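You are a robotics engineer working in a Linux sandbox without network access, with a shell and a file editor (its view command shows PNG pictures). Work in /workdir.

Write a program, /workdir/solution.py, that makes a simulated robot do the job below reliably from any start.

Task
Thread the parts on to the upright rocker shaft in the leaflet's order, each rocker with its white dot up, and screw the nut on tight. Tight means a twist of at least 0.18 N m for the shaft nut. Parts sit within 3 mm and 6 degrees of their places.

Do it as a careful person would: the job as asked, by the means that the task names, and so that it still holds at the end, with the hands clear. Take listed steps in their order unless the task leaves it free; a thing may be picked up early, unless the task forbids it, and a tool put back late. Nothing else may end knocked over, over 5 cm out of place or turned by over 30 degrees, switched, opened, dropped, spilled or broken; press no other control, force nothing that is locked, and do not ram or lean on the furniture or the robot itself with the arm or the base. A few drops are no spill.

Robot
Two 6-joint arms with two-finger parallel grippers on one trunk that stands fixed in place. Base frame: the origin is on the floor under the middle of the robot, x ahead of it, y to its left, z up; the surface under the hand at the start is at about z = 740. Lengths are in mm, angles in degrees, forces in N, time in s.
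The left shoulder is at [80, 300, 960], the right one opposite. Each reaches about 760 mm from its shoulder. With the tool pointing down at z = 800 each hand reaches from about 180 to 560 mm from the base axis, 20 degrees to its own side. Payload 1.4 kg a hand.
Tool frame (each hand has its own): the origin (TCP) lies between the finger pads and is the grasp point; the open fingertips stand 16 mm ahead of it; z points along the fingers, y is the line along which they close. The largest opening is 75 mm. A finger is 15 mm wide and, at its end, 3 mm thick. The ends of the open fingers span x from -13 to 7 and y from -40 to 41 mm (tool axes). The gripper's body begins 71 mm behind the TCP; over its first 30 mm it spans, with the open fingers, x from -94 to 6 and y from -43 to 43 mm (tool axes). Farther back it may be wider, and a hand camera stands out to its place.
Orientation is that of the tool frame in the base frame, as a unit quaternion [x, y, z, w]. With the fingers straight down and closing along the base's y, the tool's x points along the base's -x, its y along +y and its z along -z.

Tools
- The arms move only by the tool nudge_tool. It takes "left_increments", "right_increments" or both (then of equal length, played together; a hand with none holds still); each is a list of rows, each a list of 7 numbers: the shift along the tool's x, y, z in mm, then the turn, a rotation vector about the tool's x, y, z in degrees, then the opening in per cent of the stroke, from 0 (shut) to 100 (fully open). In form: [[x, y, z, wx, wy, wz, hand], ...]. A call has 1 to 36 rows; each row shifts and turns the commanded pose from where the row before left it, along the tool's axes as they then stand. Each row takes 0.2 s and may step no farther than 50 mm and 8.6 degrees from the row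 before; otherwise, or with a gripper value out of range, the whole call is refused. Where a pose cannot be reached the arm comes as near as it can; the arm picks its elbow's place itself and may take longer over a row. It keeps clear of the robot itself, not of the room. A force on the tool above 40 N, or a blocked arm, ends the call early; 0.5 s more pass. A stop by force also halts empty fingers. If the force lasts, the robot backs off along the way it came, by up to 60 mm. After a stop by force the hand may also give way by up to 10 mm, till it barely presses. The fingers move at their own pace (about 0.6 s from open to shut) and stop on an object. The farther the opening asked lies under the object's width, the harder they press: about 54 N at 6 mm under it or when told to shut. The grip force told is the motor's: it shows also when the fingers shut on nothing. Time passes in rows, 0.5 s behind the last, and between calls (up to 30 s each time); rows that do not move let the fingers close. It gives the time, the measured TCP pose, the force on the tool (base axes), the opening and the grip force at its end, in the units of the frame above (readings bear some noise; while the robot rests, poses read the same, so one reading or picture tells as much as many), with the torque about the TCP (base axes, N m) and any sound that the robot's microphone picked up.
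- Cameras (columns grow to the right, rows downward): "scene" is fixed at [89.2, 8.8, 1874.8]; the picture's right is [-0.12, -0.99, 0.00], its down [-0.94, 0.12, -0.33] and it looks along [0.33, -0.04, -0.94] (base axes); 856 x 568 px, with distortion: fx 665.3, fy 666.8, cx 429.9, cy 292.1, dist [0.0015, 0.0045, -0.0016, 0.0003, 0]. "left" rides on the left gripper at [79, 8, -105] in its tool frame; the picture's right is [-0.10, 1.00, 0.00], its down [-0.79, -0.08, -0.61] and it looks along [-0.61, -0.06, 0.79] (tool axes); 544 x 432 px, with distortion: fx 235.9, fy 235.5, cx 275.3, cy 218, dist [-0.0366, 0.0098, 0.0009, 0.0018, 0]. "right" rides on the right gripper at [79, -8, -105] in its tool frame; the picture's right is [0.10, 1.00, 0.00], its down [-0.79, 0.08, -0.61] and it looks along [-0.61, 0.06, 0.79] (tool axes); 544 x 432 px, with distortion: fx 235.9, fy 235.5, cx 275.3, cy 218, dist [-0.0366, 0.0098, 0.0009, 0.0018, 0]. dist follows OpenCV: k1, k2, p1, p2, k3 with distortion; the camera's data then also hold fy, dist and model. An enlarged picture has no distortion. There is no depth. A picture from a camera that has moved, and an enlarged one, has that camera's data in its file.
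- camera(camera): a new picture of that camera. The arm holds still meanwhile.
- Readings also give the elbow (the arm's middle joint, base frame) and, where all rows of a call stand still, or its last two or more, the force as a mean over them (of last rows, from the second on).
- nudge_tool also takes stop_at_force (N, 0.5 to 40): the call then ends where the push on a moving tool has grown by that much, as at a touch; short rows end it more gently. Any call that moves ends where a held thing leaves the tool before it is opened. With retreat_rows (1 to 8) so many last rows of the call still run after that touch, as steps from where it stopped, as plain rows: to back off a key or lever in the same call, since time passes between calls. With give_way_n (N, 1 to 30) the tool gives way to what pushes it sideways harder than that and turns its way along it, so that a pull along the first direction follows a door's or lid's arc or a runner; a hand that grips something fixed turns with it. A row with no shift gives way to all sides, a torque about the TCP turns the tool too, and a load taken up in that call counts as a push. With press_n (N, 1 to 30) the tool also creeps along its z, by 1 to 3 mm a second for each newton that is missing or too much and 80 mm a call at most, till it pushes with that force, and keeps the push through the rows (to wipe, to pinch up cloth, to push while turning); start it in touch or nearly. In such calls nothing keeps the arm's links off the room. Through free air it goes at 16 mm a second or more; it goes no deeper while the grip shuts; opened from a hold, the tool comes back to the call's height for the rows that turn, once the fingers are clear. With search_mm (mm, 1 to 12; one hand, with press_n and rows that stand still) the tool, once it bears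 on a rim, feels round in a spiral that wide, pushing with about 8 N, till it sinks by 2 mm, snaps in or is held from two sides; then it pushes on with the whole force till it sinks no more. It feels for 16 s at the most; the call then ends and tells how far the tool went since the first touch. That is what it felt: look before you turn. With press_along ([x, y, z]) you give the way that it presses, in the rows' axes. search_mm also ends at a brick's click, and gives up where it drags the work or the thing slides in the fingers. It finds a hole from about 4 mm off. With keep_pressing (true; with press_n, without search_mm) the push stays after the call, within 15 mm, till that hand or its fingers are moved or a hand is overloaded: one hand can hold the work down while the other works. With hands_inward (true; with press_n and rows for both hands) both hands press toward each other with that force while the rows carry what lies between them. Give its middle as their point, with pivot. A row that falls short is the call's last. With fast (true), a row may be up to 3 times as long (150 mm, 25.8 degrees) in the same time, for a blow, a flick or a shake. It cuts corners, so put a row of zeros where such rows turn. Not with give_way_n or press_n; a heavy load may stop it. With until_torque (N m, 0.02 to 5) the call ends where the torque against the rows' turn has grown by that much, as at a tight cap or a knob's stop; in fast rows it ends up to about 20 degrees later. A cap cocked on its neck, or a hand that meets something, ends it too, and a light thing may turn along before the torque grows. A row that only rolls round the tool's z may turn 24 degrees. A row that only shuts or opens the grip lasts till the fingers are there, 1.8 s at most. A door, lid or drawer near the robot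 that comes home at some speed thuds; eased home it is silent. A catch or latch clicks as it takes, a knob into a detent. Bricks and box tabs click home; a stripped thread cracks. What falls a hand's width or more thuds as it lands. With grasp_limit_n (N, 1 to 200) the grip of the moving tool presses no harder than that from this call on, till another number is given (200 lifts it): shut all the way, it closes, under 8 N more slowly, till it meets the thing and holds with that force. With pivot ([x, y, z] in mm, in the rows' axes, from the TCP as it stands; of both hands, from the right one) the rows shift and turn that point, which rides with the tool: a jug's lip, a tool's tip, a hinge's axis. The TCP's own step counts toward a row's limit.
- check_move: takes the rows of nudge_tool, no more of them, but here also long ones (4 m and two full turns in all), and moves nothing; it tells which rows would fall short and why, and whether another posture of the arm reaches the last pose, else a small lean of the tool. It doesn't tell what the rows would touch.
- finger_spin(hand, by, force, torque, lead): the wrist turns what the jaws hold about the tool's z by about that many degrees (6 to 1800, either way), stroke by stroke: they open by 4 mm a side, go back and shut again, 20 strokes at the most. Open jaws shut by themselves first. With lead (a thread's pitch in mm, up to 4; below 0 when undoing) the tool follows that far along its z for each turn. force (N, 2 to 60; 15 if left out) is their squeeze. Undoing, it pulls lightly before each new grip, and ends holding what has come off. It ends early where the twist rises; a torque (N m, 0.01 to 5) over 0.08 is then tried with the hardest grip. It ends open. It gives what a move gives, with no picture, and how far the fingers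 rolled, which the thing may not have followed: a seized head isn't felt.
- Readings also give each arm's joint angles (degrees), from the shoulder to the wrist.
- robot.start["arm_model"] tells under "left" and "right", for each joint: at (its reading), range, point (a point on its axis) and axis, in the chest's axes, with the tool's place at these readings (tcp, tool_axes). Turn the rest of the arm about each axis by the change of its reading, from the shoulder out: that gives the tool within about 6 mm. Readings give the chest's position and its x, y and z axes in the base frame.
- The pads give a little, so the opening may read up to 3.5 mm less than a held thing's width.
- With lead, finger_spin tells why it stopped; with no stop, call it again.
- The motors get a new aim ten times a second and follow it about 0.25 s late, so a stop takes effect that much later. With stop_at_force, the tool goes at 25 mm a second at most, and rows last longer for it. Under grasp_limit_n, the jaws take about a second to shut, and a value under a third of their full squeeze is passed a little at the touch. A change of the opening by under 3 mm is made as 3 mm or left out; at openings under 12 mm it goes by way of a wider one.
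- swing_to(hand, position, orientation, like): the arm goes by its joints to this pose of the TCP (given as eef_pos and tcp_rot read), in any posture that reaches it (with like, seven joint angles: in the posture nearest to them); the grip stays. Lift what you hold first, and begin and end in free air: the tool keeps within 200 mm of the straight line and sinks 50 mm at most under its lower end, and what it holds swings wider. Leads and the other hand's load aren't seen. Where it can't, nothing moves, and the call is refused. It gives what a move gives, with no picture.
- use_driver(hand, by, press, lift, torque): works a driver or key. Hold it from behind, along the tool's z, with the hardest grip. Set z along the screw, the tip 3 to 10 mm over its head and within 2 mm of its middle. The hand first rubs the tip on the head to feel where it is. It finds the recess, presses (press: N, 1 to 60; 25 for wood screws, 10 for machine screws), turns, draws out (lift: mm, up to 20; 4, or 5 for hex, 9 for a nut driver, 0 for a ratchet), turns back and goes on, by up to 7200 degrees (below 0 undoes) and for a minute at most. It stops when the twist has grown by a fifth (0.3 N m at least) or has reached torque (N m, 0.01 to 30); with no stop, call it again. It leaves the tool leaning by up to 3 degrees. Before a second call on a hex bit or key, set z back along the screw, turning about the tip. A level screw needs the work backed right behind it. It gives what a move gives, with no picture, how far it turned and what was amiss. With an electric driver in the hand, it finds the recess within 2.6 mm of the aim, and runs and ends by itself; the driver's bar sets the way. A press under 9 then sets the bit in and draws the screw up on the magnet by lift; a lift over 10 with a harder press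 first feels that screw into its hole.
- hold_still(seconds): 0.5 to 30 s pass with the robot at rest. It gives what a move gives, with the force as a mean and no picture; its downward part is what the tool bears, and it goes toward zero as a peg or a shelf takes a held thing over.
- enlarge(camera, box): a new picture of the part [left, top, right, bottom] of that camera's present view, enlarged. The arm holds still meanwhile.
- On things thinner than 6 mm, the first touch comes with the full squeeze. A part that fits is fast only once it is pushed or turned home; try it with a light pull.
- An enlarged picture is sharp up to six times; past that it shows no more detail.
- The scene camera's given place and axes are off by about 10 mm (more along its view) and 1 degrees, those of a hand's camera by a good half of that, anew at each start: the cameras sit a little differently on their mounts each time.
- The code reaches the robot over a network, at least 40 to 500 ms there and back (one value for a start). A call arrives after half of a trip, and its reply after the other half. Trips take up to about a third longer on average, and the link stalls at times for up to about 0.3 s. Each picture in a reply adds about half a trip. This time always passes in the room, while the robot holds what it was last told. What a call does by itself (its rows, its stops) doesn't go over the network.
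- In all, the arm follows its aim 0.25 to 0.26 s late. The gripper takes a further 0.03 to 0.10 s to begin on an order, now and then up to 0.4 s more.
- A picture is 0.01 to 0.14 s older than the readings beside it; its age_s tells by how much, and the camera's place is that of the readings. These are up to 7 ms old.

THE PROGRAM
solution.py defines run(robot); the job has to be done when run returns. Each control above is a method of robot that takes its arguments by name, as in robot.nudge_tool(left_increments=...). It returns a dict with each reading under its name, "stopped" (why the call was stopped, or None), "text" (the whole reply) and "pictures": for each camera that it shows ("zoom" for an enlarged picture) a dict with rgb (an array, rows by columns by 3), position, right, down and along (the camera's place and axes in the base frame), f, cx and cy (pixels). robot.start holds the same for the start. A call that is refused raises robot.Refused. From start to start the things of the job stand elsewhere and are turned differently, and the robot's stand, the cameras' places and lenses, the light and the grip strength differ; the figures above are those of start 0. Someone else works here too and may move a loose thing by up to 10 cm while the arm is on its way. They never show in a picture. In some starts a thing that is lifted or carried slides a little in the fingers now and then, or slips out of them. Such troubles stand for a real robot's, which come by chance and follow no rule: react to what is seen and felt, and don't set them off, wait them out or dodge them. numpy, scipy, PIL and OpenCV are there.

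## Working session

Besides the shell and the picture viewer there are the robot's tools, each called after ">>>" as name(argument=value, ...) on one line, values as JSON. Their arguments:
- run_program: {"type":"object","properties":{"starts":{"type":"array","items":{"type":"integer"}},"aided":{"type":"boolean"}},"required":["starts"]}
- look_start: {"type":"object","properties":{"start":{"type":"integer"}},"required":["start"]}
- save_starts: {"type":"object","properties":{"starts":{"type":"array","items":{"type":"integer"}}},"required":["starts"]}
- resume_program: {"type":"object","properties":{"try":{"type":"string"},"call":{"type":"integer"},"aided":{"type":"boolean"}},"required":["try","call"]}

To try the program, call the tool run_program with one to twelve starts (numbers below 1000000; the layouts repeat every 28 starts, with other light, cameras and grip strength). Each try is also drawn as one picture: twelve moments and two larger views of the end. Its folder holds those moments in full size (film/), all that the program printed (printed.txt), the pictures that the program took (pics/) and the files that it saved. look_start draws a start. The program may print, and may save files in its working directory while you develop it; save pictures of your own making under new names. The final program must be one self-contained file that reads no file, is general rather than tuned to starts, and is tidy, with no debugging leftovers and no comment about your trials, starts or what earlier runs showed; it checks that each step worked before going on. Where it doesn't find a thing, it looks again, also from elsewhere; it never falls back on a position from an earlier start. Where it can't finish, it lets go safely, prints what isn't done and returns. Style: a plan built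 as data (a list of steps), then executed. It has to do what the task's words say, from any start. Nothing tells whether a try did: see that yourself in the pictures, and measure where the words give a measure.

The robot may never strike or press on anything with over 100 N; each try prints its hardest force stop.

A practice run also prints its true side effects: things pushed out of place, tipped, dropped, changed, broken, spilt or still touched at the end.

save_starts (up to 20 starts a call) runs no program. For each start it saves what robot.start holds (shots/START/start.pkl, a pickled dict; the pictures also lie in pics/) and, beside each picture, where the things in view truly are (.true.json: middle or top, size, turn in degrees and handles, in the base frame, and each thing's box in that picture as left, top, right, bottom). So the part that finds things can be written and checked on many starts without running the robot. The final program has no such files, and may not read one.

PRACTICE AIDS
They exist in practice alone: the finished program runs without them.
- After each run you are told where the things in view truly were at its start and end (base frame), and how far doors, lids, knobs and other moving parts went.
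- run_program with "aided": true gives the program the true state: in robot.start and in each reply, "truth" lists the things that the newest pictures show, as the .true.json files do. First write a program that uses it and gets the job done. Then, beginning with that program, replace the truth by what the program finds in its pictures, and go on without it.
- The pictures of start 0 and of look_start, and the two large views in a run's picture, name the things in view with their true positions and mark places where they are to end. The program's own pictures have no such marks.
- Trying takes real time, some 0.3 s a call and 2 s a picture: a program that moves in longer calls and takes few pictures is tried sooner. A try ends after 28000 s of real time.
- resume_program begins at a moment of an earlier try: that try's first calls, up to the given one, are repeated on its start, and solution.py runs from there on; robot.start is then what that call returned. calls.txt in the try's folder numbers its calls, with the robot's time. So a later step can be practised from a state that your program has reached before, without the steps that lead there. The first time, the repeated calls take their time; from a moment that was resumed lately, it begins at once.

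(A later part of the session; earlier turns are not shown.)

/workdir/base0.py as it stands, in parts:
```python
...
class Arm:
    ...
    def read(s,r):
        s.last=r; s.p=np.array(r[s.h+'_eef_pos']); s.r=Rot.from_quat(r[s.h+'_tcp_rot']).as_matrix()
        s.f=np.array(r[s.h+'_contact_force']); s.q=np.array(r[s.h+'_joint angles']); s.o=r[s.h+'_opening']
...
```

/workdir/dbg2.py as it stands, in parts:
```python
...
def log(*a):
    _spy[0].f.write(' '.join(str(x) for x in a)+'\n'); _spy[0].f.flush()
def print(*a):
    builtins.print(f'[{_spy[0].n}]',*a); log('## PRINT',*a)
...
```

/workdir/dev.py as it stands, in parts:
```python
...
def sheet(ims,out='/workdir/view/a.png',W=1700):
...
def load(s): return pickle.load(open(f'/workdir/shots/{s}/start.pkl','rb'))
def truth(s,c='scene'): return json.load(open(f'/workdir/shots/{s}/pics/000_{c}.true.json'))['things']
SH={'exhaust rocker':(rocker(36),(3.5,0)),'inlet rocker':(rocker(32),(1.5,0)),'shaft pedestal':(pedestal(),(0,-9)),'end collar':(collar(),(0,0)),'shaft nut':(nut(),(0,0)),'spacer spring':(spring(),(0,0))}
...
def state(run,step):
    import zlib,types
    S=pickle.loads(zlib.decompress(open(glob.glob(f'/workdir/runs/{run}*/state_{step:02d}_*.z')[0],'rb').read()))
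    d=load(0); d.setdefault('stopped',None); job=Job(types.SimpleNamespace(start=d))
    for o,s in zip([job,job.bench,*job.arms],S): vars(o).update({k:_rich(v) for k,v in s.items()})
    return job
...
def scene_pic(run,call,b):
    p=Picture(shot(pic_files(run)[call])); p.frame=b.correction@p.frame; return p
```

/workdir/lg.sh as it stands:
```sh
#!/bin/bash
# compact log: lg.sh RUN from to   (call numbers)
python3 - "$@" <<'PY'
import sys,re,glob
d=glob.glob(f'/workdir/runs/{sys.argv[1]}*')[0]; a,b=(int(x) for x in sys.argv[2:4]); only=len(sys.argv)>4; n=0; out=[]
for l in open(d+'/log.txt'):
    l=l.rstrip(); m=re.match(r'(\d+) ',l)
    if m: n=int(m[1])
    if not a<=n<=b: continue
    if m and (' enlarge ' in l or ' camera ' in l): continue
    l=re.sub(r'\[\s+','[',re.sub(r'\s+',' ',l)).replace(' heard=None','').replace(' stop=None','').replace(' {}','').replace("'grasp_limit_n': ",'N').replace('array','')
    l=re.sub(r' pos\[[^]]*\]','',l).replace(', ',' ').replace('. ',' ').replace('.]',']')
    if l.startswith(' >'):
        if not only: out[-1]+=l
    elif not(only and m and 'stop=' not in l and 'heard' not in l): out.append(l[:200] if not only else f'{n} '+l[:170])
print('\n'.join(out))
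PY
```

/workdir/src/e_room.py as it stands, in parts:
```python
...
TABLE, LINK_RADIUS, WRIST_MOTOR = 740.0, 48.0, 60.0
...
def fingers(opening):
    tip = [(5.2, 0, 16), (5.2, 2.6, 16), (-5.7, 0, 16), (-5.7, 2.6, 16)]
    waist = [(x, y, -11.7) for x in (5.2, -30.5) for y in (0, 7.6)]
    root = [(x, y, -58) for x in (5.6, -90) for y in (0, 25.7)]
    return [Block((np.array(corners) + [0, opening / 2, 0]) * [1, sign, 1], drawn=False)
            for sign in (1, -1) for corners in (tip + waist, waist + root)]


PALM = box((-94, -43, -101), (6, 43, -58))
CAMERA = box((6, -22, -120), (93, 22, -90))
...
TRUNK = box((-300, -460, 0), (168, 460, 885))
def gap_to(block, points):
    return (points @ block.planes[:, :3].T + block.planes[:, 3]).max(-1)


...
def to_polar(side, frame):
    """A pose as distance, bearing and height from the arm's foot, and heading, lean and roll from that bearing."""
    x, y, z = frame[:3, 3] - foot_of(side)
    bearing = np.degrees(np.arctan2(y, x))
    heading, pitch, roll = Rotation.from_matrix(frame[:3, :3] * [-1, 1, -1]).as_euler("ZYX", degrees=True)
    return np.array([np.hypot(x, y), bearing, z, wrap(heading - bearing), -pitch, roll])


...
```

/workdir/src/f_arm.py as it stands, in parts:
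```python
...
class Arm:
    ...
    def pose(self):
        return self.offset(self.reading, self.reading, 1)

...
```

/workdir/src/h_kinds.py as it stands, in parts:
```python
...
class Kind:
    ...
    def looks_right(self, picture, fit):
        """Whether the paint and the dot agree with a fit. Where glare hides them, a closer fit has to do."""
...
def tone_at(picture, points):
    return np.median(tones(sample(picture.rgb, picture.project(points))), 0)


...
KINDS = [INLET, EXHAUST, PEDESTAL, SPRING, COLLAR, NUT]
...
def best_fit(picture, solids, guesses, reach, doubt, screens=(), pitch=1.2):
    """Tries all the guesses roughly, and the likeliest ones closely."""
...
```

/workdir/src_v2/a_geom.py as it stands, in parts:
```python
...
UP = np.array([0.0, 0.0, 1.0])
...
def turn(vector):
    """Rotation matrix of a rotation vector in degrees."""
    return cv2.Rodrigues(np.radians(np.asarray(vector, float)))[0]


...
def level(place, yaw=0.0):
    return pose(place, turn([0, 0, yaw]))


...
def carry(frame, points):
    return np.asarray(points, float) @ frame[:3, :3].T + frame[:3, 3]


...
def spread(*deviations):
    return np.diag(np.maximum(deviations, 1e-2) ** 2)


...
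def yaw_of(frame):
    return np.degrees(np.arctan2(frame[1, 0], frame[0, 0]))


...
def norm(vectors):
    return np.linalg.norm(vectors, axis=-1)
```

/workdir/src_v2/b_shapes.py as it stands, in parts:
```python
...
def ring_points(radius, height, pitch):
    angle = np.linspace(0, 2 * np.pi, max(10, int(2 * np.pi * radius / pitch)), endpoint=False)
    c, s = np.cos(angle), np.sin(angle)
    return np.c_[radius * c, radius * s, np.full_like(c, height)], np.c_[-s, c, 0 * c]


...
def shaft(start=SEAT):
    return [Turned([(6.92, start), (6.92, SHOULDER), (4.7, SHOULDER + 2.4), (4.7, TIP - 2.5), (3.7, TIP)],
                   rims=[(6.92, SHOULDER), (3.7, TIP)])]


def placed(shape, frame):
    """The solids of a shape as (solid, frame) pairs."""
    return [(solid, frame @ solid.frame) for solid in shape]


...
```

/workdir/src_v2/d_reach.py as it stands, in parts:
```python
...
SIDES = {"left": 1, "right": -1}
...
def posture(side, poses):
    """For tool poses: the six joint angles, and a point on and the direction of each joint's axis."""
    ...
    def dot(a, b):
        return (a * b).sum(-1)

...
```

```bash
cd /workdir; grep -c . runs/030_start21/calls.txt; sed -n '545,546p;578,586p' runs/030_start21/calls.txt | cut -c1-400; grep -H "# extra" runs/030*/log.txt | cut -c1-260
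```

```text
727
545 1282.7 s nudge_tool
546 1283.2 s enlarge
578 1349.0 s nudge_tool
579 1357.2 s nudge_tool
580 1364.0 s nudge_tool
581 1364.5 s enlarge
582 1370.0 s nudge_tool
583 1370.4 s enlarge
584 1372.1 s nudge_tool
585 1379.2 s nudge_tool
586 1380.4 s nudge_tool
runs/030_start11/log.txt:# extra {'left hand out of reach, approached as far as the arm can': "row 4 (row 4: the arm would meet the robot's body; short by 3.0 mm and 0.0 degrees)"}
runs/030_start11/log.txt:# extra {'left hand out of reach, approached as far as the arm can': "row 1 (row 1: the arm would meet the robot's body; short by 21.0 mm and 3.0 degrees)"}
runs/030_start21/log.txt:# extra {'left hand out of reach, approached as far as the arm can': "row 25 (row 25: the arm would meet the robot's body; short by 6.0 mm and 2.0 degrees)"}
runs/030_start21/log.txt:# extra {'left hand out of reach, approached as far as the arm can': "row 1 (row 1: the arm would meet the robot's body; short by 23.0 mm and 8.0 degrees)"}
runs/030_start21/log.txt:# extra {'left hand out of reach, approached as far as the arm can': "row 8 (row 8: the arm would meet the robot's body; short by 5.0 mm and 2.0 degrees)"}
runs/030_start21/log.txt:# extra {'left hand out of reach, approached as far as the arm can': "row 28 (row 28: the arm would meet the robot's body; short by 16.0 mm and 3.0 degrees)"}
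runs/030_start21/log.txt:# extra {'left hand out of reach, approached as far as the arm can': "row 1 (row 1: the arm would meet the robot's body; short by 17.0 mm and 5.0 degrees)"}
runs/030_start23/log.txt:# extra {'right hand out of reach, approached as far as the arm can': "row 10 (row 10: the arm would meet the robot's body; short by 16.0 mm and 5.0 degrees)"}
runs/030_start23/log.txt:# extra {'right hand out of reach, approached as far as the arm can': "row 11 (row 11: the arm would meet the robot's body; short by 17.0 mm and 4.0 degrees)"}
runs/030_start23/log.txt:# extra {'right hand out of reach, approached as far as the arm can': "row 1 (row 1: the arm would meet the robot's body; short by 10.0 mm and 1.0 degrees)"}
runs/030_start23/log.txt:# extra {'right hand out of reach, approached as far as the arm can': "row 1 (row 1: the arm would meet the robot's body; short by 10.0 mm and 1.0 degrees)"}
runs/030_start23/log.txt:# extra {'right hand out of reach, approached as far as the arm can': "row 1 (row 1: the arm would meet the robot's body; short by 9.0 mm and 1.0 degrees)"}
runs/030_start23/log.txt:# extra {'right hand out of reach, approached as far as the arm can': "row 1 (row 1: the arm would meet the robot's body; short by 4.0 mm and 0.0 degrees)"}
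runs/030_start23/log.txt:# extra {'right hand out of reach, approached as far as the arm can': "row 1 (row 1: the arm would meet the robot's body; short by 11.0 mm and 1.0 degrees)"}
runs/030_start23/log.txt:# extra {'right hand out of reach, approached as far as the arm can': "row 1 (row 1: the arm would meet the robot's body; short by 11.0 mm and 1.0 degrees)"}
runs/030_start23/log.txt:# extra {'right hand out of reach, approached as far as the arm can': "row 1 (row 1: the arm would meet the robot's body; short by 10.0 mm and 1.0 degrees)"}
```

```bash
cd /workdir; cat > t50.py <<'EOF'
from dev import *
import re
bad=[];good=[]
for d in sorted(glob.glob('runs/0[23]*')):
    try: st,rec=pickle.load(open(d+'/rec.pkl','rb'))
    except Exception: continue
    last={h:st for h in SIDES}
    if 'left_eef_pos' not in st: continue
    for n,h,kw,o in rec:
        p=last[h]; T=pose(p[h+'_eef_pos'],Rotation.from_quat(p[h+'_tcp_rot']).as_matrix()); Ts=[]
        for r in kw[h+'_increments']:
            T=T@pose(r[:3],turn(r[3:6])); Ts.append(T)
        msg=[v for k,v in o.items() if 'out of reach' in k]
        if msg:
            i=int(re.match(r'row (\d+)',msg[0])[1])-1; T=Ts[i]; a,P,_=posture(SIDES[h],T)
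            cam=carry(T,CAMERA.corners)
            if d>='runs/020': print(d[5:],n,h,msg[0][-62:],'| tcp',T[:3,3].round(),'polar',to_polar(SIDES[h],T).round(),'J',a.round(),'trunkgap %.0f'%gap_to(TRUNK,cam).min(), 'dt %.1f rows %d'%(o['time']-p['time'],len(Ts)))
            bad.append((h,T,msg[0])); good+=[(h,T) for T in Ts[:i]]
        elif not o['stopped']: good+=[(h,T) for T in Ts]
        last[h]=o
pickle.dump((bad,good),open('body.pkl','wb')); print(len(bad),len(good))
EOF
python3 t50.py | cut -c1-260; python3 - <<'EOF'
import pickle
st,rec=pickle.load(open('/workdir/runs/030_start21/rec.pkl','rb'))
for n,h,kw,o in rec:
    if n in (545,578): print(o['text'][:900]); print()
EOF
```

```text
020_start14 297 left would meet the robot's body; short by 10.0 mm and 0.0 degrees) | tcp [306. 126. 800.] polar [ 302.  -35. -160.   38.   30.   -2.] J [ 40.   9. 142.   4. 108.  38.] trunkgap -3 dt 1.3 rows 5
020_start14 299 left  would meet the robot's body; short by 8.0 mm and 0.0 degrees) | tcp [307. 125. 802.] polar [ 302.  -35. -158.   38.   30.   -2.] J [ 40.   9. 142.   4. 108.  38.] trunkgap -3 dt 1.1 rows 6
020_start14 300 left  would meet the robot's body; short by 9.0 mm and 0.0 degrees) | tcp [307. 125. 802.] polar [ 302.  -35. -158.   38.   30.   -2.] J [ 40.   9. 142.   4. 108.  38.] trunkgap -3 dt 0.9 rows 6
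020_start14 301 left  would meet the robot's body; short by 9.0 mm and 0.0 degrees) | tcp [307. 125. 802.] polar [ 302.  -35. -158.   38.   30.   -2.] J [ 40.   9. 142.   4. 108.  38.] trunkgap -3 dt 0.8 rows 6
020_start14 302 left  would meet the robot's body; short by 8.0 mm and 0.0 degrees) | tcp [307. 125. 802.] polar [ 302.  -35. -158.   38.   30.   -2.] J [ 40.   9. 142.   4. 108.  38.] trunkgap -3 dt 0.8 rows 6
020_start14 303 left  would meet the robot's body; short by 9.0 mm and 0.0 degrees) | tcp [307. 125. 802.] polar [ 302.  -35. -158.   38.   30.   -2.] J [ 40.   9. 142.   4. 108.  38.] trunkgap -3 dt 0.9 rows 6
020_start14 314 left  would meet the robot's body; short by 9.0 mm and 0.0 degrees) | tcp [307. 126. 801.] polar [ 302.  -35. -159.   38.   31.   -3.] J [ 40.   9. 143.   3. 108.  38.] trunkgap -3 dt 1.3 rows 5
020_start14 316 left  would meet the robot's body; short by 9.0 mm and 0.0 degrees) | tcp [308. 124. 803.] polar [ 304.  -35. -157.   38.   31.   -2.] J [ 41.   9. 142.   4. 109.  39.] trunkgap -2 dt 1.1 rows 6
020_start14 317 left  would meet the robot's body; short by 9.0 mm and 0.0 degrees) | tcp [308. 125. 803.] polar [ 304.  -35. -157.   38.   31.   -2.] J [ 40.   9. 142.   4. 109.  39.] trunkgap -2 dt 0.9 rows 6
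020_start14 318 left  would meet the robot's body; short by 9.0 mm and 0.0 degrees) | tcp [308. 125. 803.] polar [ 304.  -35. -157.   38.   31.   -2.] J [ 40.   9. 142.   4. 109.  39.] trunkgap -2 dt 0.8 rows 6
020_start14 319 left  would meet the robot's body; short by 9.0 mm and 0.0 degrees) | tcp [308. 125. 803.] polar [ 304.  -35. -157.   38.   31.   -2.] J [ 40.   9. 142.   4. 109.  39.] trunkgap -2 dt 0.8 rows 6
020_start14 320 left  would meet the robot's body; short by 9.0 mm and 0.0 degrees) | tcp [308. 125. 803.] polar [ 304.  -35. -157.   38.   31.   -2.] J [ 40.   9. 142.   4. 109.  39.] trunkgap -2 dt 0.9 rows 6
020_start2 115 right  would meet the robot's body; short by 4.0 mm and 0.0 degrees) | tcp [ 270. -214.  777.] polar [ 227.   22. -183.  -71.   33.   -4.] J [ 36.  13. 145.  24. 123.  86.] trunkgap -3 dt 2.2 rows 6
020_start2 117 right  would meet the robot's body; short by 6.0 mm and 0.0 degrees) | tcp [ 274. -211.  775.] polar [ 232.   23. -185.  -72.   33.   -3.] J [ 36.  14. 144.  23. 123.  86.] trunkgap 0 dt 1.5 rows 4
022_start2 196 left  would meet the robot's body; short by 7.0 mm and 2.0 degrees) | tcp [205.  -4. 804.] polar [ 337.  -65. -156.  -74.   31.   -1.] J [ 57.  24. 119.  33.  59. -81.] trunkgap 61 dt 7.7 rows 36
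024_start2 469 right  that pose from this posture; short by 2.0 mm and 5.0 degrees) | tcp [524.  24. 902.] polar [566.  35. -58. -46.  35.  -7.] J [ 41.  71.  14.  77. 122.  48.] trunkgap 210 dt 1.7 rows 3
024_start2 472 right  that pose from this posture; short by 3.0 mm and 4.0 degrees) | tcp [523.  23. 900.] polar [564.  35. -60. -46.  35.  -7.] J [ 41.  71.  14.  77. 122.  49.] trunkgap 210 dt 1.7 rows 4
024_start2 476 right  that pose from this posture; short by 5.0 mm and 3.0 degrees) | tcp [524.  24. 902.] polar [566.  35. -58. -46.  35.  -7.] J [ 41.  71.  14.  78. 122.  49.] trunkgap 211 dt 1.0 rows 18
029_start23 31 right would meet the robot's body; short by 14.0 mm and 4.0 degrees) | tcp [ 209. -356.  926.] polar [159. -20. -34.   1.  12.   0.] J [-21. -27. 137.  58.  90.  -1.] trunkgap 109 dt 71.1 rows 13
030_start11 81 left  would meet the robot's body; short by 3.0 mm and 0.0 degrees) | tcp [118. 457. 952.] polar [168.  70.  -8.  -3.  22.   2.] J [-67. -36. 136.  58.  92.  -1.] trunkgap 114 dt 2.8 rows 36
030_start11 82 left would meet the robot's body; short by 21.0 mm and 3.0 degrees) | tcp [107. 473. 938.] polar [179.  75. -22.  -9.  24.   2.] J [-74. -35. 139.  52.  88.  -8.] trunkgap 96 dt 0.8 rows 5
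030_start21 540 left  would meet the robot's body; short by 6.0 mm and 2.0 degrees) | tcp [146. 421. 995.] polar [149.  54.  35.  -9.  39.   0.] J [-63. -56. 136.  62.  79. -14.] trunkgap 121 dt 6.1 rows 32
030_start21 545 left would meet the robot's body; short by 23.0 mm and 8.0 degrees) | tcp [174. 419. 981.] polar [165.  46.  21. -11.  40.  -2.] J [-57. -53. 139.  56.  75. -17.] trunkgap 105 dt 1.3 rows 21
030_start21 578 left  would meet the robot's body; short by 5.0 mm and 2.0 degrees) | tcp [142. 476. 955.] polar [194.  65.  -5.  -1.  36.  -1.] J [-67. -43. 142.  46.  87.  -3.] trunkgap 89 dt 8.6 rows 36
030_start21 585 left would meet the robot's body; short by 16.0 mm and 3.0 degrees) | tcp [ 279.  452. 1109.] polar [266.  35. 149.  -7.  56.  21.] J [-18. -34. 115.  46. 120.   7.] trunkgap 189 dt 7.1 rows 36
030_start21 586 left would meet the robot's body; short by 17.0 mm and 5.0 degrees) | tcp [251. 410. 900.] polar [221.  30. -60.  22.  43.  -7.] J [-26. -42. 157.  23. 100.  19.] trunkgap 16 dt 1.2 rows 7
030_start23 31 right would meet the robot's body; short by 16.0 mm and 5.0 degrees) | tcp [ 210. -348.  926.] polar [158. -18. -34.   1.  12.   0.] J [-18. -27. 137.  58.  90.  -1.] trunkgap 109 dt 70.1 rows 13
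030_start23 347 right would meet the robot's body; short by 17.0 mm and 4.0 degrees) | tcp [ 242. -329.  940.] polar [184.  -9. -20. -19.  32.   2.] J [ -4. -41. 143.  48. 101.  20.] trunkgap 82 dt 3.5 rows 23
030_start23 349 right would meet the robot's body; short by 10.0 mm and 1.0 degrees) | tcp [ 248. -338.  942.] polar [192. -12. -18. -19.  31.   2.] J [ -8. -38. 141.  48. 100.  20.] trunkgap 85 dt 1.9 rows 29
030_start23 351 right would meet the robot's body; short by 10.0 mm and 1.0 degrees) | tcp [ 248. -339.  942.] polar [192. -12. -18. -19.  31.   2.] J [ -8. -38. 141.  47. 100.  20.] trunkgap 85 dt 1.9 rows 30
030_start23 352 right  would meet the robot's body; short by 9.0 mm and 1.0 degrees) | tcp [ 248. -339.  942.] polar [192. -12. -18. -19.  31.   2.] J [ -8. -38. 141.  47. 100.  20.] trunkgap 85 dt 1.1 rows 30
030_start23 353 right  would meet the robot's body; short by 4.0 mm and 0.0 degrees) | tcp [ 248. -339.  942.] polar [192. -12. -18. -19.  31.   2.] J [ -8. -38. 141.  47. 100.  20.] trunkgap 85 dt 1.1 rows 30
030_start23 354 right would meet the robot's body; short by 11.0 mm and 1.0 degrees) | tcp [ 251. -335.  939.] polar [194. -10. -21. -19.  32.   2.] J [ -6. -38. 142.  46. 100.  21.] trunkgap 81 dt 1.1 rows 30
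030_start23 355 right would meet the robot's body; short by 11.0 mm and 1.0 degrees) | tcp [ 251. -335.  939.] polar [194. -10. -21. -19.  32.   2.] J [ -6. -38. 142.  46. 100.  21.] trunkgap 81 dt 1.1 rows 30
030_start23 356 right would meet the robot's body; short by 10.0 mm and 1.0 degrees) | tcp [ 251. -335.  939.] polar [194. -10. -21. -19.  32.   2.] J [ -6. -38. 142.  46. 100.  21.] trunkgap 81 dt 1.1 rows 30
35 50117
time: 1282.7
left_eef_pos: [154.8, 423.5, 993.7]
left_tcp_rot: [-0.342, 0.876, 0.114, 0.322]
left_contact_force: [0.0, -0.5, 0.9]
left_torque: [0.05, -0.03, -0.05]
left_opening: 48.0
left_gripper_force: 0.2
left_joint angles: [-63.3, -54.1, 0.0, 136.2, 60.2, 75.8, -15.8]
left_elbow: [-27.0, 126.9, 1115.1]
left hand out of reach, approached as far as the arm can: row 1 (row 1: the arm would meet the robot's body; short by 23.0 mm and 8.0 degrees)
right_eef_pos: [105.3, -528.4, 1010.8]
right_tcp_rot: [0.654, 0.736, -0.105, 0.138]
right_contact_force: [0.2, -2.2, 0.9]
right_torque: [-0.02, 0.05, -0.03]
right_opening: 41.0
right_gripper_force: 0.1
right_joint angles: [-79.7, -17.0, 0.0, 111.8, 65.2, 89.8, 3.6]
right_elbow: [50.1, -244.1, 1213.0]
left joints allow a turn about the tool's z of: [110.0, 0.0]
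chest position: [0.1, -0.1, 960.1]
chest axes: [[1.0, 0.0, 0.0], [0.0, 1.0, 0.0], [0.0,

time: 1349.0
left_eef_pos: [141.4, 484.5, 960.9]
left_tcp_rot: [-0.513, 0.803, 0.156, 0.259]
left_contact_force: [-0.9, 3.2, 1.8]
left_torque: [0.03, 0.01, 0.03]
left_opening: 48.3
left_gripper_force: 0.0
left_joint angles: [-67.7, -40.6, 0.0, 139.3, 46.2, 87.7, -1.9]
left_elbow: [2.0, 158.9, 1160.0]
left hand out of reach, approached as far as the arm can: row 8 (row 8: the arm would meet the robot's body; short by 5.0 mm and 2.0 degrees)
right_eef_pos: [105.3, -528.4, 1010.8]
right_tcp_rot: [0.654, 0.736, -0.105, 0.138]
right_contact_force: [0.3, -1.4, 0.6]
right_torque: [-0.06, 0.04, -0.01]
right_opening: 41.0
right_gripper_force: 0.1
right_joint angles: [-79.7, -17.0, 0.0, 111.8, 65.2, 89.8, 3.6]
right_elbow: [50.0, -244.1, 1212.0]
left joints allow a turn about the tool's z of: [130.0, -130.0]
chest position: [0.1, -0.1, 960.1]
chest axes: [[1.0, 0.0, 0.0], [0.0, 1.0, 0.0], [0.0, 0.
```

```bash
cd /workdir; cat > t51.py <<'EOF'
from dev import *
bad,good=pickle.load(open('body.pkl','rb'))
def seg(p,a,b):
    t=np.clip(((p-a)*(b-a)).sum(-1)/((b-a)**2).sum(-1),0,1)[...,None]; return norm(p-a-t*(b-a))
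def feats(h,T):
    a,P,_=posture(SIDES[h],T); cam=T[...,:3,3]+T[...,:3,:3]@np.array([79,0,-105.])
    return np.stack([norm(cam-P[...,1,:]),seg(cam,P[...,1,:],P[...,2,:]),seg(cam,P[...,0,:],P[...,0,:]-100*UP),cam[...,2]-960],-1)
for h,T,m in bad:
    if 'body' in m: print(h,feats(h,T).round(),m[-38:])
F=np.vstack([feats(h,np.array([T for hh,T in good if hh==h])) for h in SIDES])
for k in range(3):
    o=np.argsort(F[:,k])[:14]; print(k); print(F[o].round().T)
    print(np.percentile(F[:,k],[.1,.5,1,2,5,10]).round())
EOF
python3 t51.py | uniq
```

```text
left [ 224.  224.  216. -109.] ody; short by 10.0 mm and 0.0 degrees)
left [ 224.  224.  217. -107.] body; short by 8.0 mm and 0.0 degrees)
left [ 224.  224.  217. -107.] body; short by 9.0 mm and 0.0 degrees)
left [ 224.  224.  217. -107.] body; short by 8.0 mm and 0.0 degrees)
left [ 224.  224.  217. -107.] body; short by 9.0 mm and 0.0 degrees)
left [ 225.  225.  216. -109.] body; short by 9.0 mm and 0.0 degrees)
left [ 226.  226.  218. -108.] body; short by 9.0 mm and 0.0 degrees)
right [ 249.  249.  230. -137.] body; short by 4.0 mm and 0.0 degrees)
right [ 254.  254.  235. -139.] body; short by 6.0 mm and 0.0 degrees)
left [ 325.  324.  327. -106.] body; short by 7.0 mm and 2.0 degrees)
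right [65. 59. 79. 52.] ody; short by 14.0 mm and 4.0 degrees)
left [69. 63. 81. 59.] body; short by 3.0 mm and 0.0 degrees)
left [63. 63. 79. 41.] ody; short by 21.0 mm and 3.0 degrees)
left [69. 60. 73. 66.] body; short by 6.0 mm and 2.0 degrees)
left [59. 58. 70. 51.] ody; short by 23.0 mm and 8.0 degrees)
left [60. 60. 77. 34.] body; short by 5.0 mm and 2.0 degrees)
left [182. 176. 196. 138.] ody; short by 16.0 mm and 3.0 degrees)
left [ 91.  91. 102. -37.] ody; short by 17.0 mm and 5.0 degrees)
right [64. 58. 78. 52.] ody; short by 16.0 mm and 5.0 degrees)
right [65. 65. 81. 28.] ody; short by 17.0 mm and 4.0 degrees)
right [72. 72. 89. 31.] ody; short by 10.0 mm and 1.0 degrees)
right [72. 72. 89. 31.] body; short by 9.0 mm and 1.0 degrees)
right [72. 72. 89. 31.] body; short by 4.0 mm and 0.0 degrees)
right [73. 73. 90. 27.] ody; short by 11.0 mm and 1.0 degrees)
right [73. 73. 90. 27.] ody; short by 10.0 mm and 1.0 degrees)
0
[[67. 67. 71. 71. 71. 71. 72. 72. 72. 72. 72. 73. 73. 74.]
 [62. 62. 68. 71. 70. 67. 72. 66. 72. 66. 72. 73. 66. 66.]
 [74. 74. 85. 87. 87. 84. 88. 79. 88. 84. 89. 90. 84. 87.]
 [64. 64. 54. 36. 48. 60. 45. 67. 34. 62. 43. 41. 65. 59.]]
[ 83. 113. 124. 135. 150. 160.]
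1
[[67. 67. 76. 72. 74. 73. 72. 74. 71. 71. 79. 76. 87. 71.]
 [62. 62. 66. 66. 66. 66. 66. 67. 67. 68. 69. 69. 70. 70.]
 [74. 74. 84. 84. 87. 84. 79. 88. 84. 85. 88. 87. 94. 87.]
 [64. 64. 71. 62. 59. 65. 67. 59. 60. 54. 72. 66. 85. 48.]]
[ 79. 108. 118. 126. 133. 145.]
2
[[67. 67. 72. 73. 71. 72. 76. 71. 77. 71. 71. 74. 76. 74.]
 [62. 62. 66. 66. 67. 66. 66. 68. 73. 70. 71. 66. 69. 67.]
 [74. 74. 79. 84. 84. 84. 84. 85. 86. 87. 87. 87. 87. 88.]
 [64. 64. 67. 65. 60. 62. 71. 54. 68. 48. 36. 59. 66. 59.]]
[ 97. 129. 140. 151. 165. 176.]
```

```bash
cd /workdir; cat > t52.py <<'EOF'
from dev import *
run='030_start21'; job=state(run,20); b=job.bench
L=open(glob.glob(f'runs/{run}*/log.txt')[0]).read().split('\n')
import re
last=None; ims=[]
for l in L:
    m=re.match(r'(\d+) enlarge',l)
    if m: last=(int(m[1]),'scene' in l)
    m=re.match(r'## lump \[\s*(-?\d+)\.\s+(-?\d+)\.\] (.*)',l)
    if m and last[1] and (m[3]=='None') and float(m[2])>-200 and last[0]>10:
        place=np.array([float(m[1]),float(m[2]),740]); pic=scene_pic(run,last[0],b); out=[]
        for kind in KINDS[:2]:
            guesses=[level(place,yaw) for yaw in range(0,360,10)]
            fit=best_fit(pic,kind.solids,guesses,25,spread(20,20,0,0,0,20),placed(shaft(),b.plate))
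            wood=tone_at(pic,fit.frame[:3,3]*[1,1,0]+TABLE*UP+ring_points(48,0,5)[0]); paint=tone_at(pic,carry(fit.frame,kind.paint)); dot=tone_at(pic,carry(fit.frame,kind.dot+ring_points(1.5,0,1)[0]))
            out.append(f'{kind.name[:3]} q{fit.quality:.2f} yaw{yaw_of(fit.frame):.0f} tint{(paint-wood).round(1)} dot{dot[2]-paint[2]:.2f} {kind.looks_right(pic,fit)}')
        print(last[0],place[:2],*out)
        ims.append(cv2.resize(pic.rgb[:,:,::-1],None,fx=.5,fy=.5))
sheet(ims[:8])
EOF
python3 t52.py
```

```text
11 [ 284. -172.] blu q0.67 yaw158 tint[-3.1 -2.5  0.3] dot0.15 False red q0.62 yaw158 tint[-3.1 -2.6  0.3] dot0.15 False
21 [372. -72.] blu q0.70 yaw-22 tint[ 1.2 -1.5 -0. ] dot0.40 False red q0.77 yaw-22 tint[ 1.3 -1.5 -0. ] dot0.40 False
21 [390. -80.] blu q0.68 yaw-22 tint[ 1.4 -1.5 -0. ] dot0.39 False red q0.77 yaw-22 tint[ 1.4 -1.5 -0. ] dot0.40 False
46 [352. -64.] blu q0.71 yaw-22 tint[ 1.3 -1.5 -0. ] dot0.40 False red q0.76 yaw-22 tint[ 1.3 -1.5 -0. ] dot0.40 False
327 [ 282. -172.] blu q0.67 yaw158 tint[-3.1 -2.6  0.3] dot0.15 False red q0.63 yaw158 tint[-3.1 -2.6  0.3] dot0.16 False
331 [374. -72.] blu q0.71 yaw-22 tint[ 1.4 -1.5 -0. ] dot0.40 False red q0.79 yaw-22 tint[ 1.3 -1.5 -0. ] dot0.41 False
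378 [278. -86.] blu q0.66 yaw-90 tint[-3.  -2.4  0.3] dot0.13 False red q0.61 yaw-90 tint[-3.  -2.4  0.3] dot0.13 False
378 [278. -62.] blu q0.66 yaw-90 tint[-3.  -2.4  0.3] dot0.13 False red q0.61 yaw-90 tint[-3.  -2.4  0.3] dot0.13 False
400 [320. -76.] blu q0.73 yaw57 tint[-3.  -2.4  0.3] dot0.14 False red q0.70 yaw56 tint[-3.  -2.4  0.3] dot0.14 False
402 [320. -76.] blu q0.73 yaw57 tint[-3.  -2.4  0.3] dot0.14 False red q0.70 yaw56 tint[-3.1 -2.4  0.3] dot0.14 False
```

View /workdir/view/a.png

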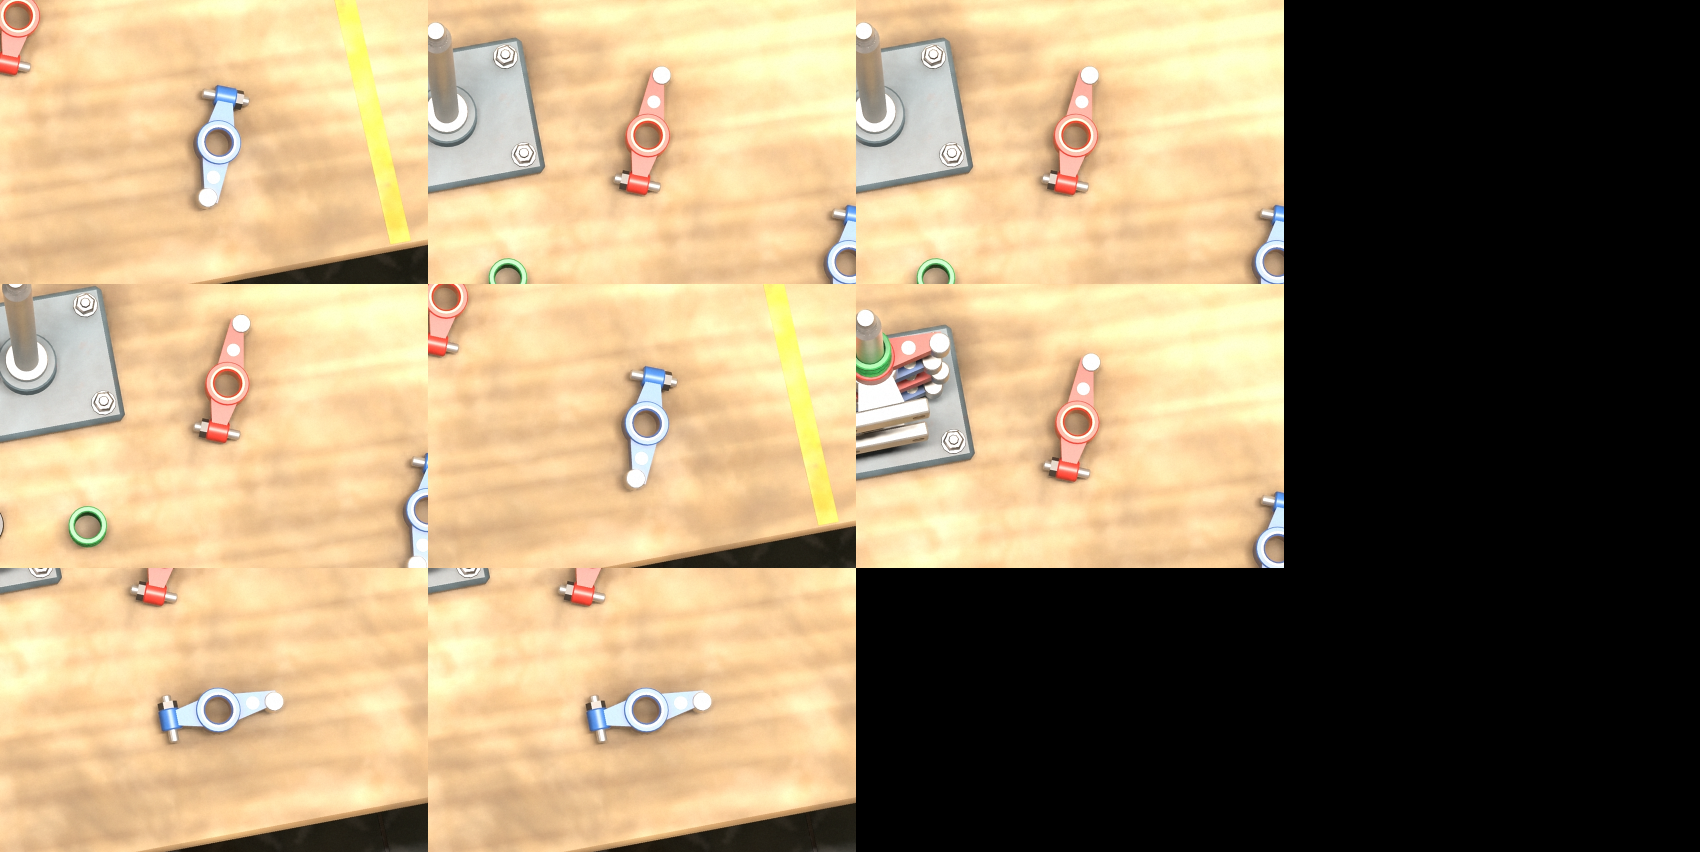

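```bash
cd /workdir; cat ed.py; cat build.sh resume.sh; python3 - <<'EOF'
from dev import *
import collections
c=collections.Counter()
for s in range(28):
    for t in truth(s):
        if t['name'] in SH: c[t['name'],t.get('tilt')]+=1
print(c)
bad,good=pickle.load(open('body.pkl','rb'))
C=np.vstack([CAMERA.corners,PALM.corners]+[f.corners for f in fingers(48)])
for name,corners in (('cam',CAMERA.corners),('palm',PALM.corners),('fing',np.vstack([f.corners for f in fingers(48)]))):
    G=np.array([T for h,T in good]); g=gap_to(TRUNK,np.einsum('nij,mj->nmi',G[:,:3,:3],corners)+G[:,None,:3,3]).min(1)
    print(name,np.sort(g)[:12].round(),np.percentile(g,[.1,1,5]).round(),[round(gap_to(TRUNK,carry(T,corners)).min()) for h,T,m in bad if 'body' in m][11:16])
EOF
```

```text
def sub(path,a,b):
    s=open(path).read(); assert s.count(a)==1,(path,a,s.count(a)); open(path,'w').write(s.replace(a,b))
def between(path,a,b,new):
    s=open(path).read(); i=s.index(a); j=s.index(b,i); open(path,'w').write(s[:i]+new+s[j:])
#!/bin/bash
cd /workdir; if [ "$1" = exp ]; then cat src/[a-y]_*.py dbg.py exp.py > solution.py; elif [ "$1" = dbg ]; then cat src/[a-y]_*.py dbg.py dbg2.py > solution.py; else cat src/[a-y]_*.py > solution.py; fi; python3 -m py_compile solution.py
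#!/bin/bash
# resume.sh RUN STEP [expfile] : debug build that goes on from that step
cd /workdir; ./build.sh dbg; f=$(ls runs/$1*/state_$(printf %02d $2)_*.z | head -1); n=$(echo $f | sed 's/.*_\([0-9]*\)\.z/\1/')
echo "RESUME=($2,$n,'$(base64 -w0 $f)')" >> solution.py; [ -n "$3" ] && cat $3 >> solution.py; echo "resume $(dirname $f | xargs basename) call $n"
Counter({('inlet rocker', 0): 84, ('shaft pedestal', 0): 84, ('exhaust rocker', 0): 84, ('spacer spring', 0): 56, ('end collar', 0): 28, ('shaft nut', 0): 28})
cam [-4. -4. -3. -3. -3. -3. -3. -2. -2. -1. -1. -1.] [ 3. 23. 60.] [-2, -3, 0, 61, 109]
palm [1. 1. 2. 2. 2. 2. 2. 2. 2. 2. 2. 2.] [16. 59. 94.] [82, 34, 38, 17, 97]
fing [-2. -2. -1. -1. -1. -1. -1. -0. -0. -0. -0. -0.] [12. 51. 76.] [104, 42, 46, 1, 30]
```

```bash
cd /workdir; ./lg.sh 030_start5 335 380 | cut -c1-250
```

```text
335 t798.9 left rows6 g64 o48.1 gf0.0 F[-2.8 1.4 1.4] T[0.01 0.06 -0.1] > come_down miss [-0.1 -0.2 2.3 -0.1 -0.3 0.1] free 17
# fit d104 come_down q0.57 d [0.6 -0.4 -0.3 -0 -0 -0 ]
337 t801.1 left rows3 g64 o48.1 gf0.0 F[-2.7 0.7 1.6] T[0.06 0.04 -0.02] > come_down miss [2.2 -0.4 5.1 -0.2 -0.7 0.2] free 17
338 t802.9 left rows4 g64 o48.1 gf0.1 F[9.9 -3.2 -3.6] T[0.0 0.08 -0.06] > come_down miss [-1.3 0.2 -0.7 0 0.3 -0.4] free 17
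339 t804.7 left rows1 g0 {N200} o20.2 gf57.0 F[6.0 -1.6 -0.4] T[0.02 0.02 0.0]
340 t807.1 left rows7 g0 o20.2 gf58.0 F[7.7 -1.4 -2.5] T[0.0 -0.02 -0.01] > pick miss [-1.7 0.1 -2.3 -0.2 0.4 -0.2] free 15
341 t811.7 left rows17 g0 o20.2 gf58.0 F[6.7 -1.5 1.7] T[-0.01 0.09 -0.04] > mount miss [-0.3 -1.1 -1.3 0.1 0.3 0 ] free 20
# fit d105 see_load q0.64 d [-0.7 1 1.2 0.3 0.1 -0 ] yaw -42.9 z 998.3 tilt 0.3 true [(1007.0 65.0 1)]
# fit d106 see_shaft q0.91 d [-0.5 -0.7 0.3 -0 0 -0 ]
343 t814.3 left rows4 g0 o20.2 gf58.5 F[5.3 -1.1 0.9] T[0.0 0.06 -0.03] > aim_at_tip miss [0.6 -1.1 -1.1 -0.2 0.1 0.1] free 35
# fit d107 see_load q0.65 d [-0.4 0.6 0.2 -0 0.1 0 ] yaw -42.8 z 982.5 tilt 0.2 true [(991.0 65.0 0)]
# fit d108 see_shaft q0.87 d [-0.5 -0.5 0.2 -0 0 -0 ]
345 t817.2 left rows5 g0 o20.2 gf58.2 F[0.3 0.7 0.8] T[0.0 0.04 -0.02] > aim_at_tip miss [-0.4 -0.9 1 0.1 -0.1 -0.4] free 37
346 t819.4 left rows6 g0 o20.2 gf58.3 F[-0.6 -0.1 0.6] T[0.03 0.0 0.04] > sink miss [-0.1 0.1 3.6 -0.1 -0.3 -0.2] free 37
347 t823.6 left rows16 g0 o20.2 gf58.0 F[-2.1 4.0 12.1] T[0.13 0.18 -0.09] > sink miss [-1.2 0.8 -34.1 2.5 1.9 0.7] free 41
348 t825.2 left rows3 g0 o20.2 gf58.4 F[-3.3 5.8 13.2] T[0.07 0.22 -0.09] > sink miss [-1.2 0.9 -40.7 2.9 2.1 0.8] free 50
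349 t829.4 left rows16 g0 o20.2 gf57.4 F[-5.6 2.1 -1.4] T[-0.02 -0.11 0.05] > lower miss [0 -0.6 -2.1 -0.5 0.2 -0.3] free 46
# fit d109 see_load q0.65 d [-1.2 1.8 0.7 4 3.4 0.8] yaw -42.5 z 955.7 tilt 1.9 true [(965.0 68.0 8)]
# fit d110 see_shaft q0.92 d [-0.5 -0.2 -0.6 -0 0 0 ]
351 t834.1 left rows14 g0 o20.1 gf57.7 F[-3.4 4.6 10.3] T[0.02 0.07 0.01] > sink miss [-0.5 -0.5 -27.6 2.7 0.5 0.7] free 50
352 t835.8 left rows3 g0 o20.1 gf58.1 F[-5.1 7.6 11.1] T[-0.06 0.06 0.01] > sink miss [-0.6 -0.6 -34 3 1 0.8] free 50
353 t839.9 left rows15 g0 o20.1 gf58.2 F[-1.6 -0.2 -3.0] T[-0.04 0.12 0.01] > lower miss [0.9 -0.6 0.6 0.1 0.2 0.2] free 47
# fit d111 see_load q0.66 d [-0.4 0.6 0.7 0.5 0.6 -0.3] yaw -44.0 z 945.7 tilt 2.7 true [(954.0 70.0 7)]
# fit d112 see_shaft q0.86 d [-0.3 -0.4 -0 -0 0 0 ]
355 t844.1 left rows12 g0 o19.9 gf57.8 F[-3.4 3.8 9.1] T[-0.04 0.08 0.0] > sink miss [0.4 -1.4 -25.2 2 0.6 0.6] free 50
356 t845.7 left rows3 g0 o19.9 gf57.6 F[-4.5 6.7 10.6] T[-0.12 0.2 -0.07] > sink miss [0.5 -1.2 -32.1 2.2 0.9 0.7] free 50
357 t849.7 left rows15 g0 o19.9 gf58.3 F[-0.2 -0.8 -2.6] T[0.0 0.08 0.03] > lower miss [0.6 -0.5 1.2 -0 0.1 0.1] free 47
# fit d113 see_load q0.70 d [-0.1 0.2 -0.2 -0.2 -0.2 0.1] yaw -43.4 z 942.8 tilt 2.8 true [(951.0 71.0 5)]
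# fit d114 see_shaft q0.80 d [-0.4 -0.4 0.2 -0 0 -0 ]
## PRINT thread on a spring: the spring does not go down the shaft
359 t852.0 left rows1 g64 o48.0 gf0.0 F[-0.5 -0.1 -2.6] T[-0.02 -0.01 -0.03]
360 t854.4 left rows7 g64 o48.0 gf0.0 F[3.8 -1.0 0.3] T[-0.01 -0.05 0.06] > withdraw miss [-0.5 0.9 -2.8 0.2 0.7 -0.2] free 44
361 t862.8 left rows36 g64 o48.0 gf0.0 F[1.3 1.4 0.3] T[0.02 0.0 -0.01]
362 t864.0 left rows1 g64 o48.0 gf0.0 F[1.3 1.9 1.4] T[0.01 0.03 -0.07] > park miss [-0.1 0.1 0.8 0.2 0.2 0.1] free 17
# best d115 find_on_shaft q0.91 [547 47.2 882.4] yaw -93.3 tilt 0.5
## stack spring [1.5 -3 ] truth [('inl' 777.0 -91.0 0) ('sha' 793.0 -90.0 0) ('exh' 809.0 -86.0 0) ('spa' 826.0 150.0 0) ('inl' 843.0 -88.0 0) ('sha' 859.0 -88.0 0) ('exh' 875.0 -86.0 0) ('spa' 892.0 
## STEP 19 set the spring in its place at call 364
## STEP 20 thread on a blue inlet rocker at call 364
## choice lay blue inlet rocker [648 -26] 80 right (-24 50 24) m0.9 (([440 218]) 60) cpu2.5
366 t870.5 right rows1 g64 {N200} o47.9 gf0.0 F[-0.1 -2.3 1.4] T[-0.01 -0.01 0.05]
367 t878.8 right rows36 g64 o47.9 gf0.1 F[-3.2 -1.4 0.3] T[-0.01 -0.03 0.04]
368 t880.7 right rows5 g64 o47.9 gf0.1 F[-0.1 0.1 0.4] T[-0.01 -0.02 0.01] > come_down miss [-2.8 -3.6 -3.4 -0.6 0.3 -0.2] free 15
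# fit d116 come_down q0.82 d [-0.5 2.5 -0.3 0.1 -0.1 0.3]
370 t884.0 right rows6 g64 o47.9 gf0.0 F[-1.6 -0.7 1.7] T[0.03 0.06 0.0] > come_down miss [-0.5 -0.7 -0.7 -0.2 0.1 0.1] free 16
# fit d117 come_down q0.73 d [-0.2 0.8 -0 0.1 -0 0.1]
372 t886.6 right rows3 g64 o47.9 gf0.0 F[-12.4 -5.5 2.4] T[0.03 0.07 0.0] > come_down miss [0.3 0.7 1.4 0.2 -0.4 -0 ] free 16
373 t888.2 right rows3 g64 o47.9 gf0.0 F[7.6 2.8 -2.1] T[0.0 0.06 0.0] > come_down miss [-0.2 -0.4 1.6 0.1 0.3 -0.1] free 16
374 t889.8 right rows2 g64 o47.9 gf0.0 F[-1.2 -0.8 -1.6] T[0.01 -0.03 -0.01] > come_down miss [-0 0.1 -0.1 -0 -0.1 0.1] free 16
375 t891.6 right rows1 g0 {N200} o23.8 gf58.1 F[5.8 1.6 -0.2] T[0.0 0.01 0.05]
376 t893.9 right rows6 g0 o23.8 gf57.6 F[4.5 0.9 -3.4] T[0.03 -0.08 0.04] > pick miss [2.2 0.6 4.5 0.3 -0.9 -0.1] free 14
## PRINT thread on a blue inlet rocker: there is no free way for the right hand
377 t903.8 right rows4 g0 o23.8 gf57.9 F[3.7 0.3 -3.0] T[0.01 -0.05 0.03] > withdraw miss [1.2 0.4 3.2 -0 -0.3 0.1] free 11
378 t906.8 right rows10 g0 o23.8 gf58.0 F[-6.5 -1.4 0.1] T[0.01 -0.05 0.06] > lay_down miss [0.7 1.4 3.7 0.2 -0.5 0 ] free 19
# fit d118 see_load q0.63 d [-0.6 0.1 -0.2 0.1 0.1 -0.5] yaw 14.5 z 791.0 tilt 0.6 true [(798.0 15.0 1)]
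380 t910.0 right rows6 g0 o23.8 gf58.1 F[-0.4 -0.1 0.0] T[-0.02 0.04 -0.05] > lay_down miss [1 0.1 1.5 -0.1 -0.8 -0 ] free 26
```

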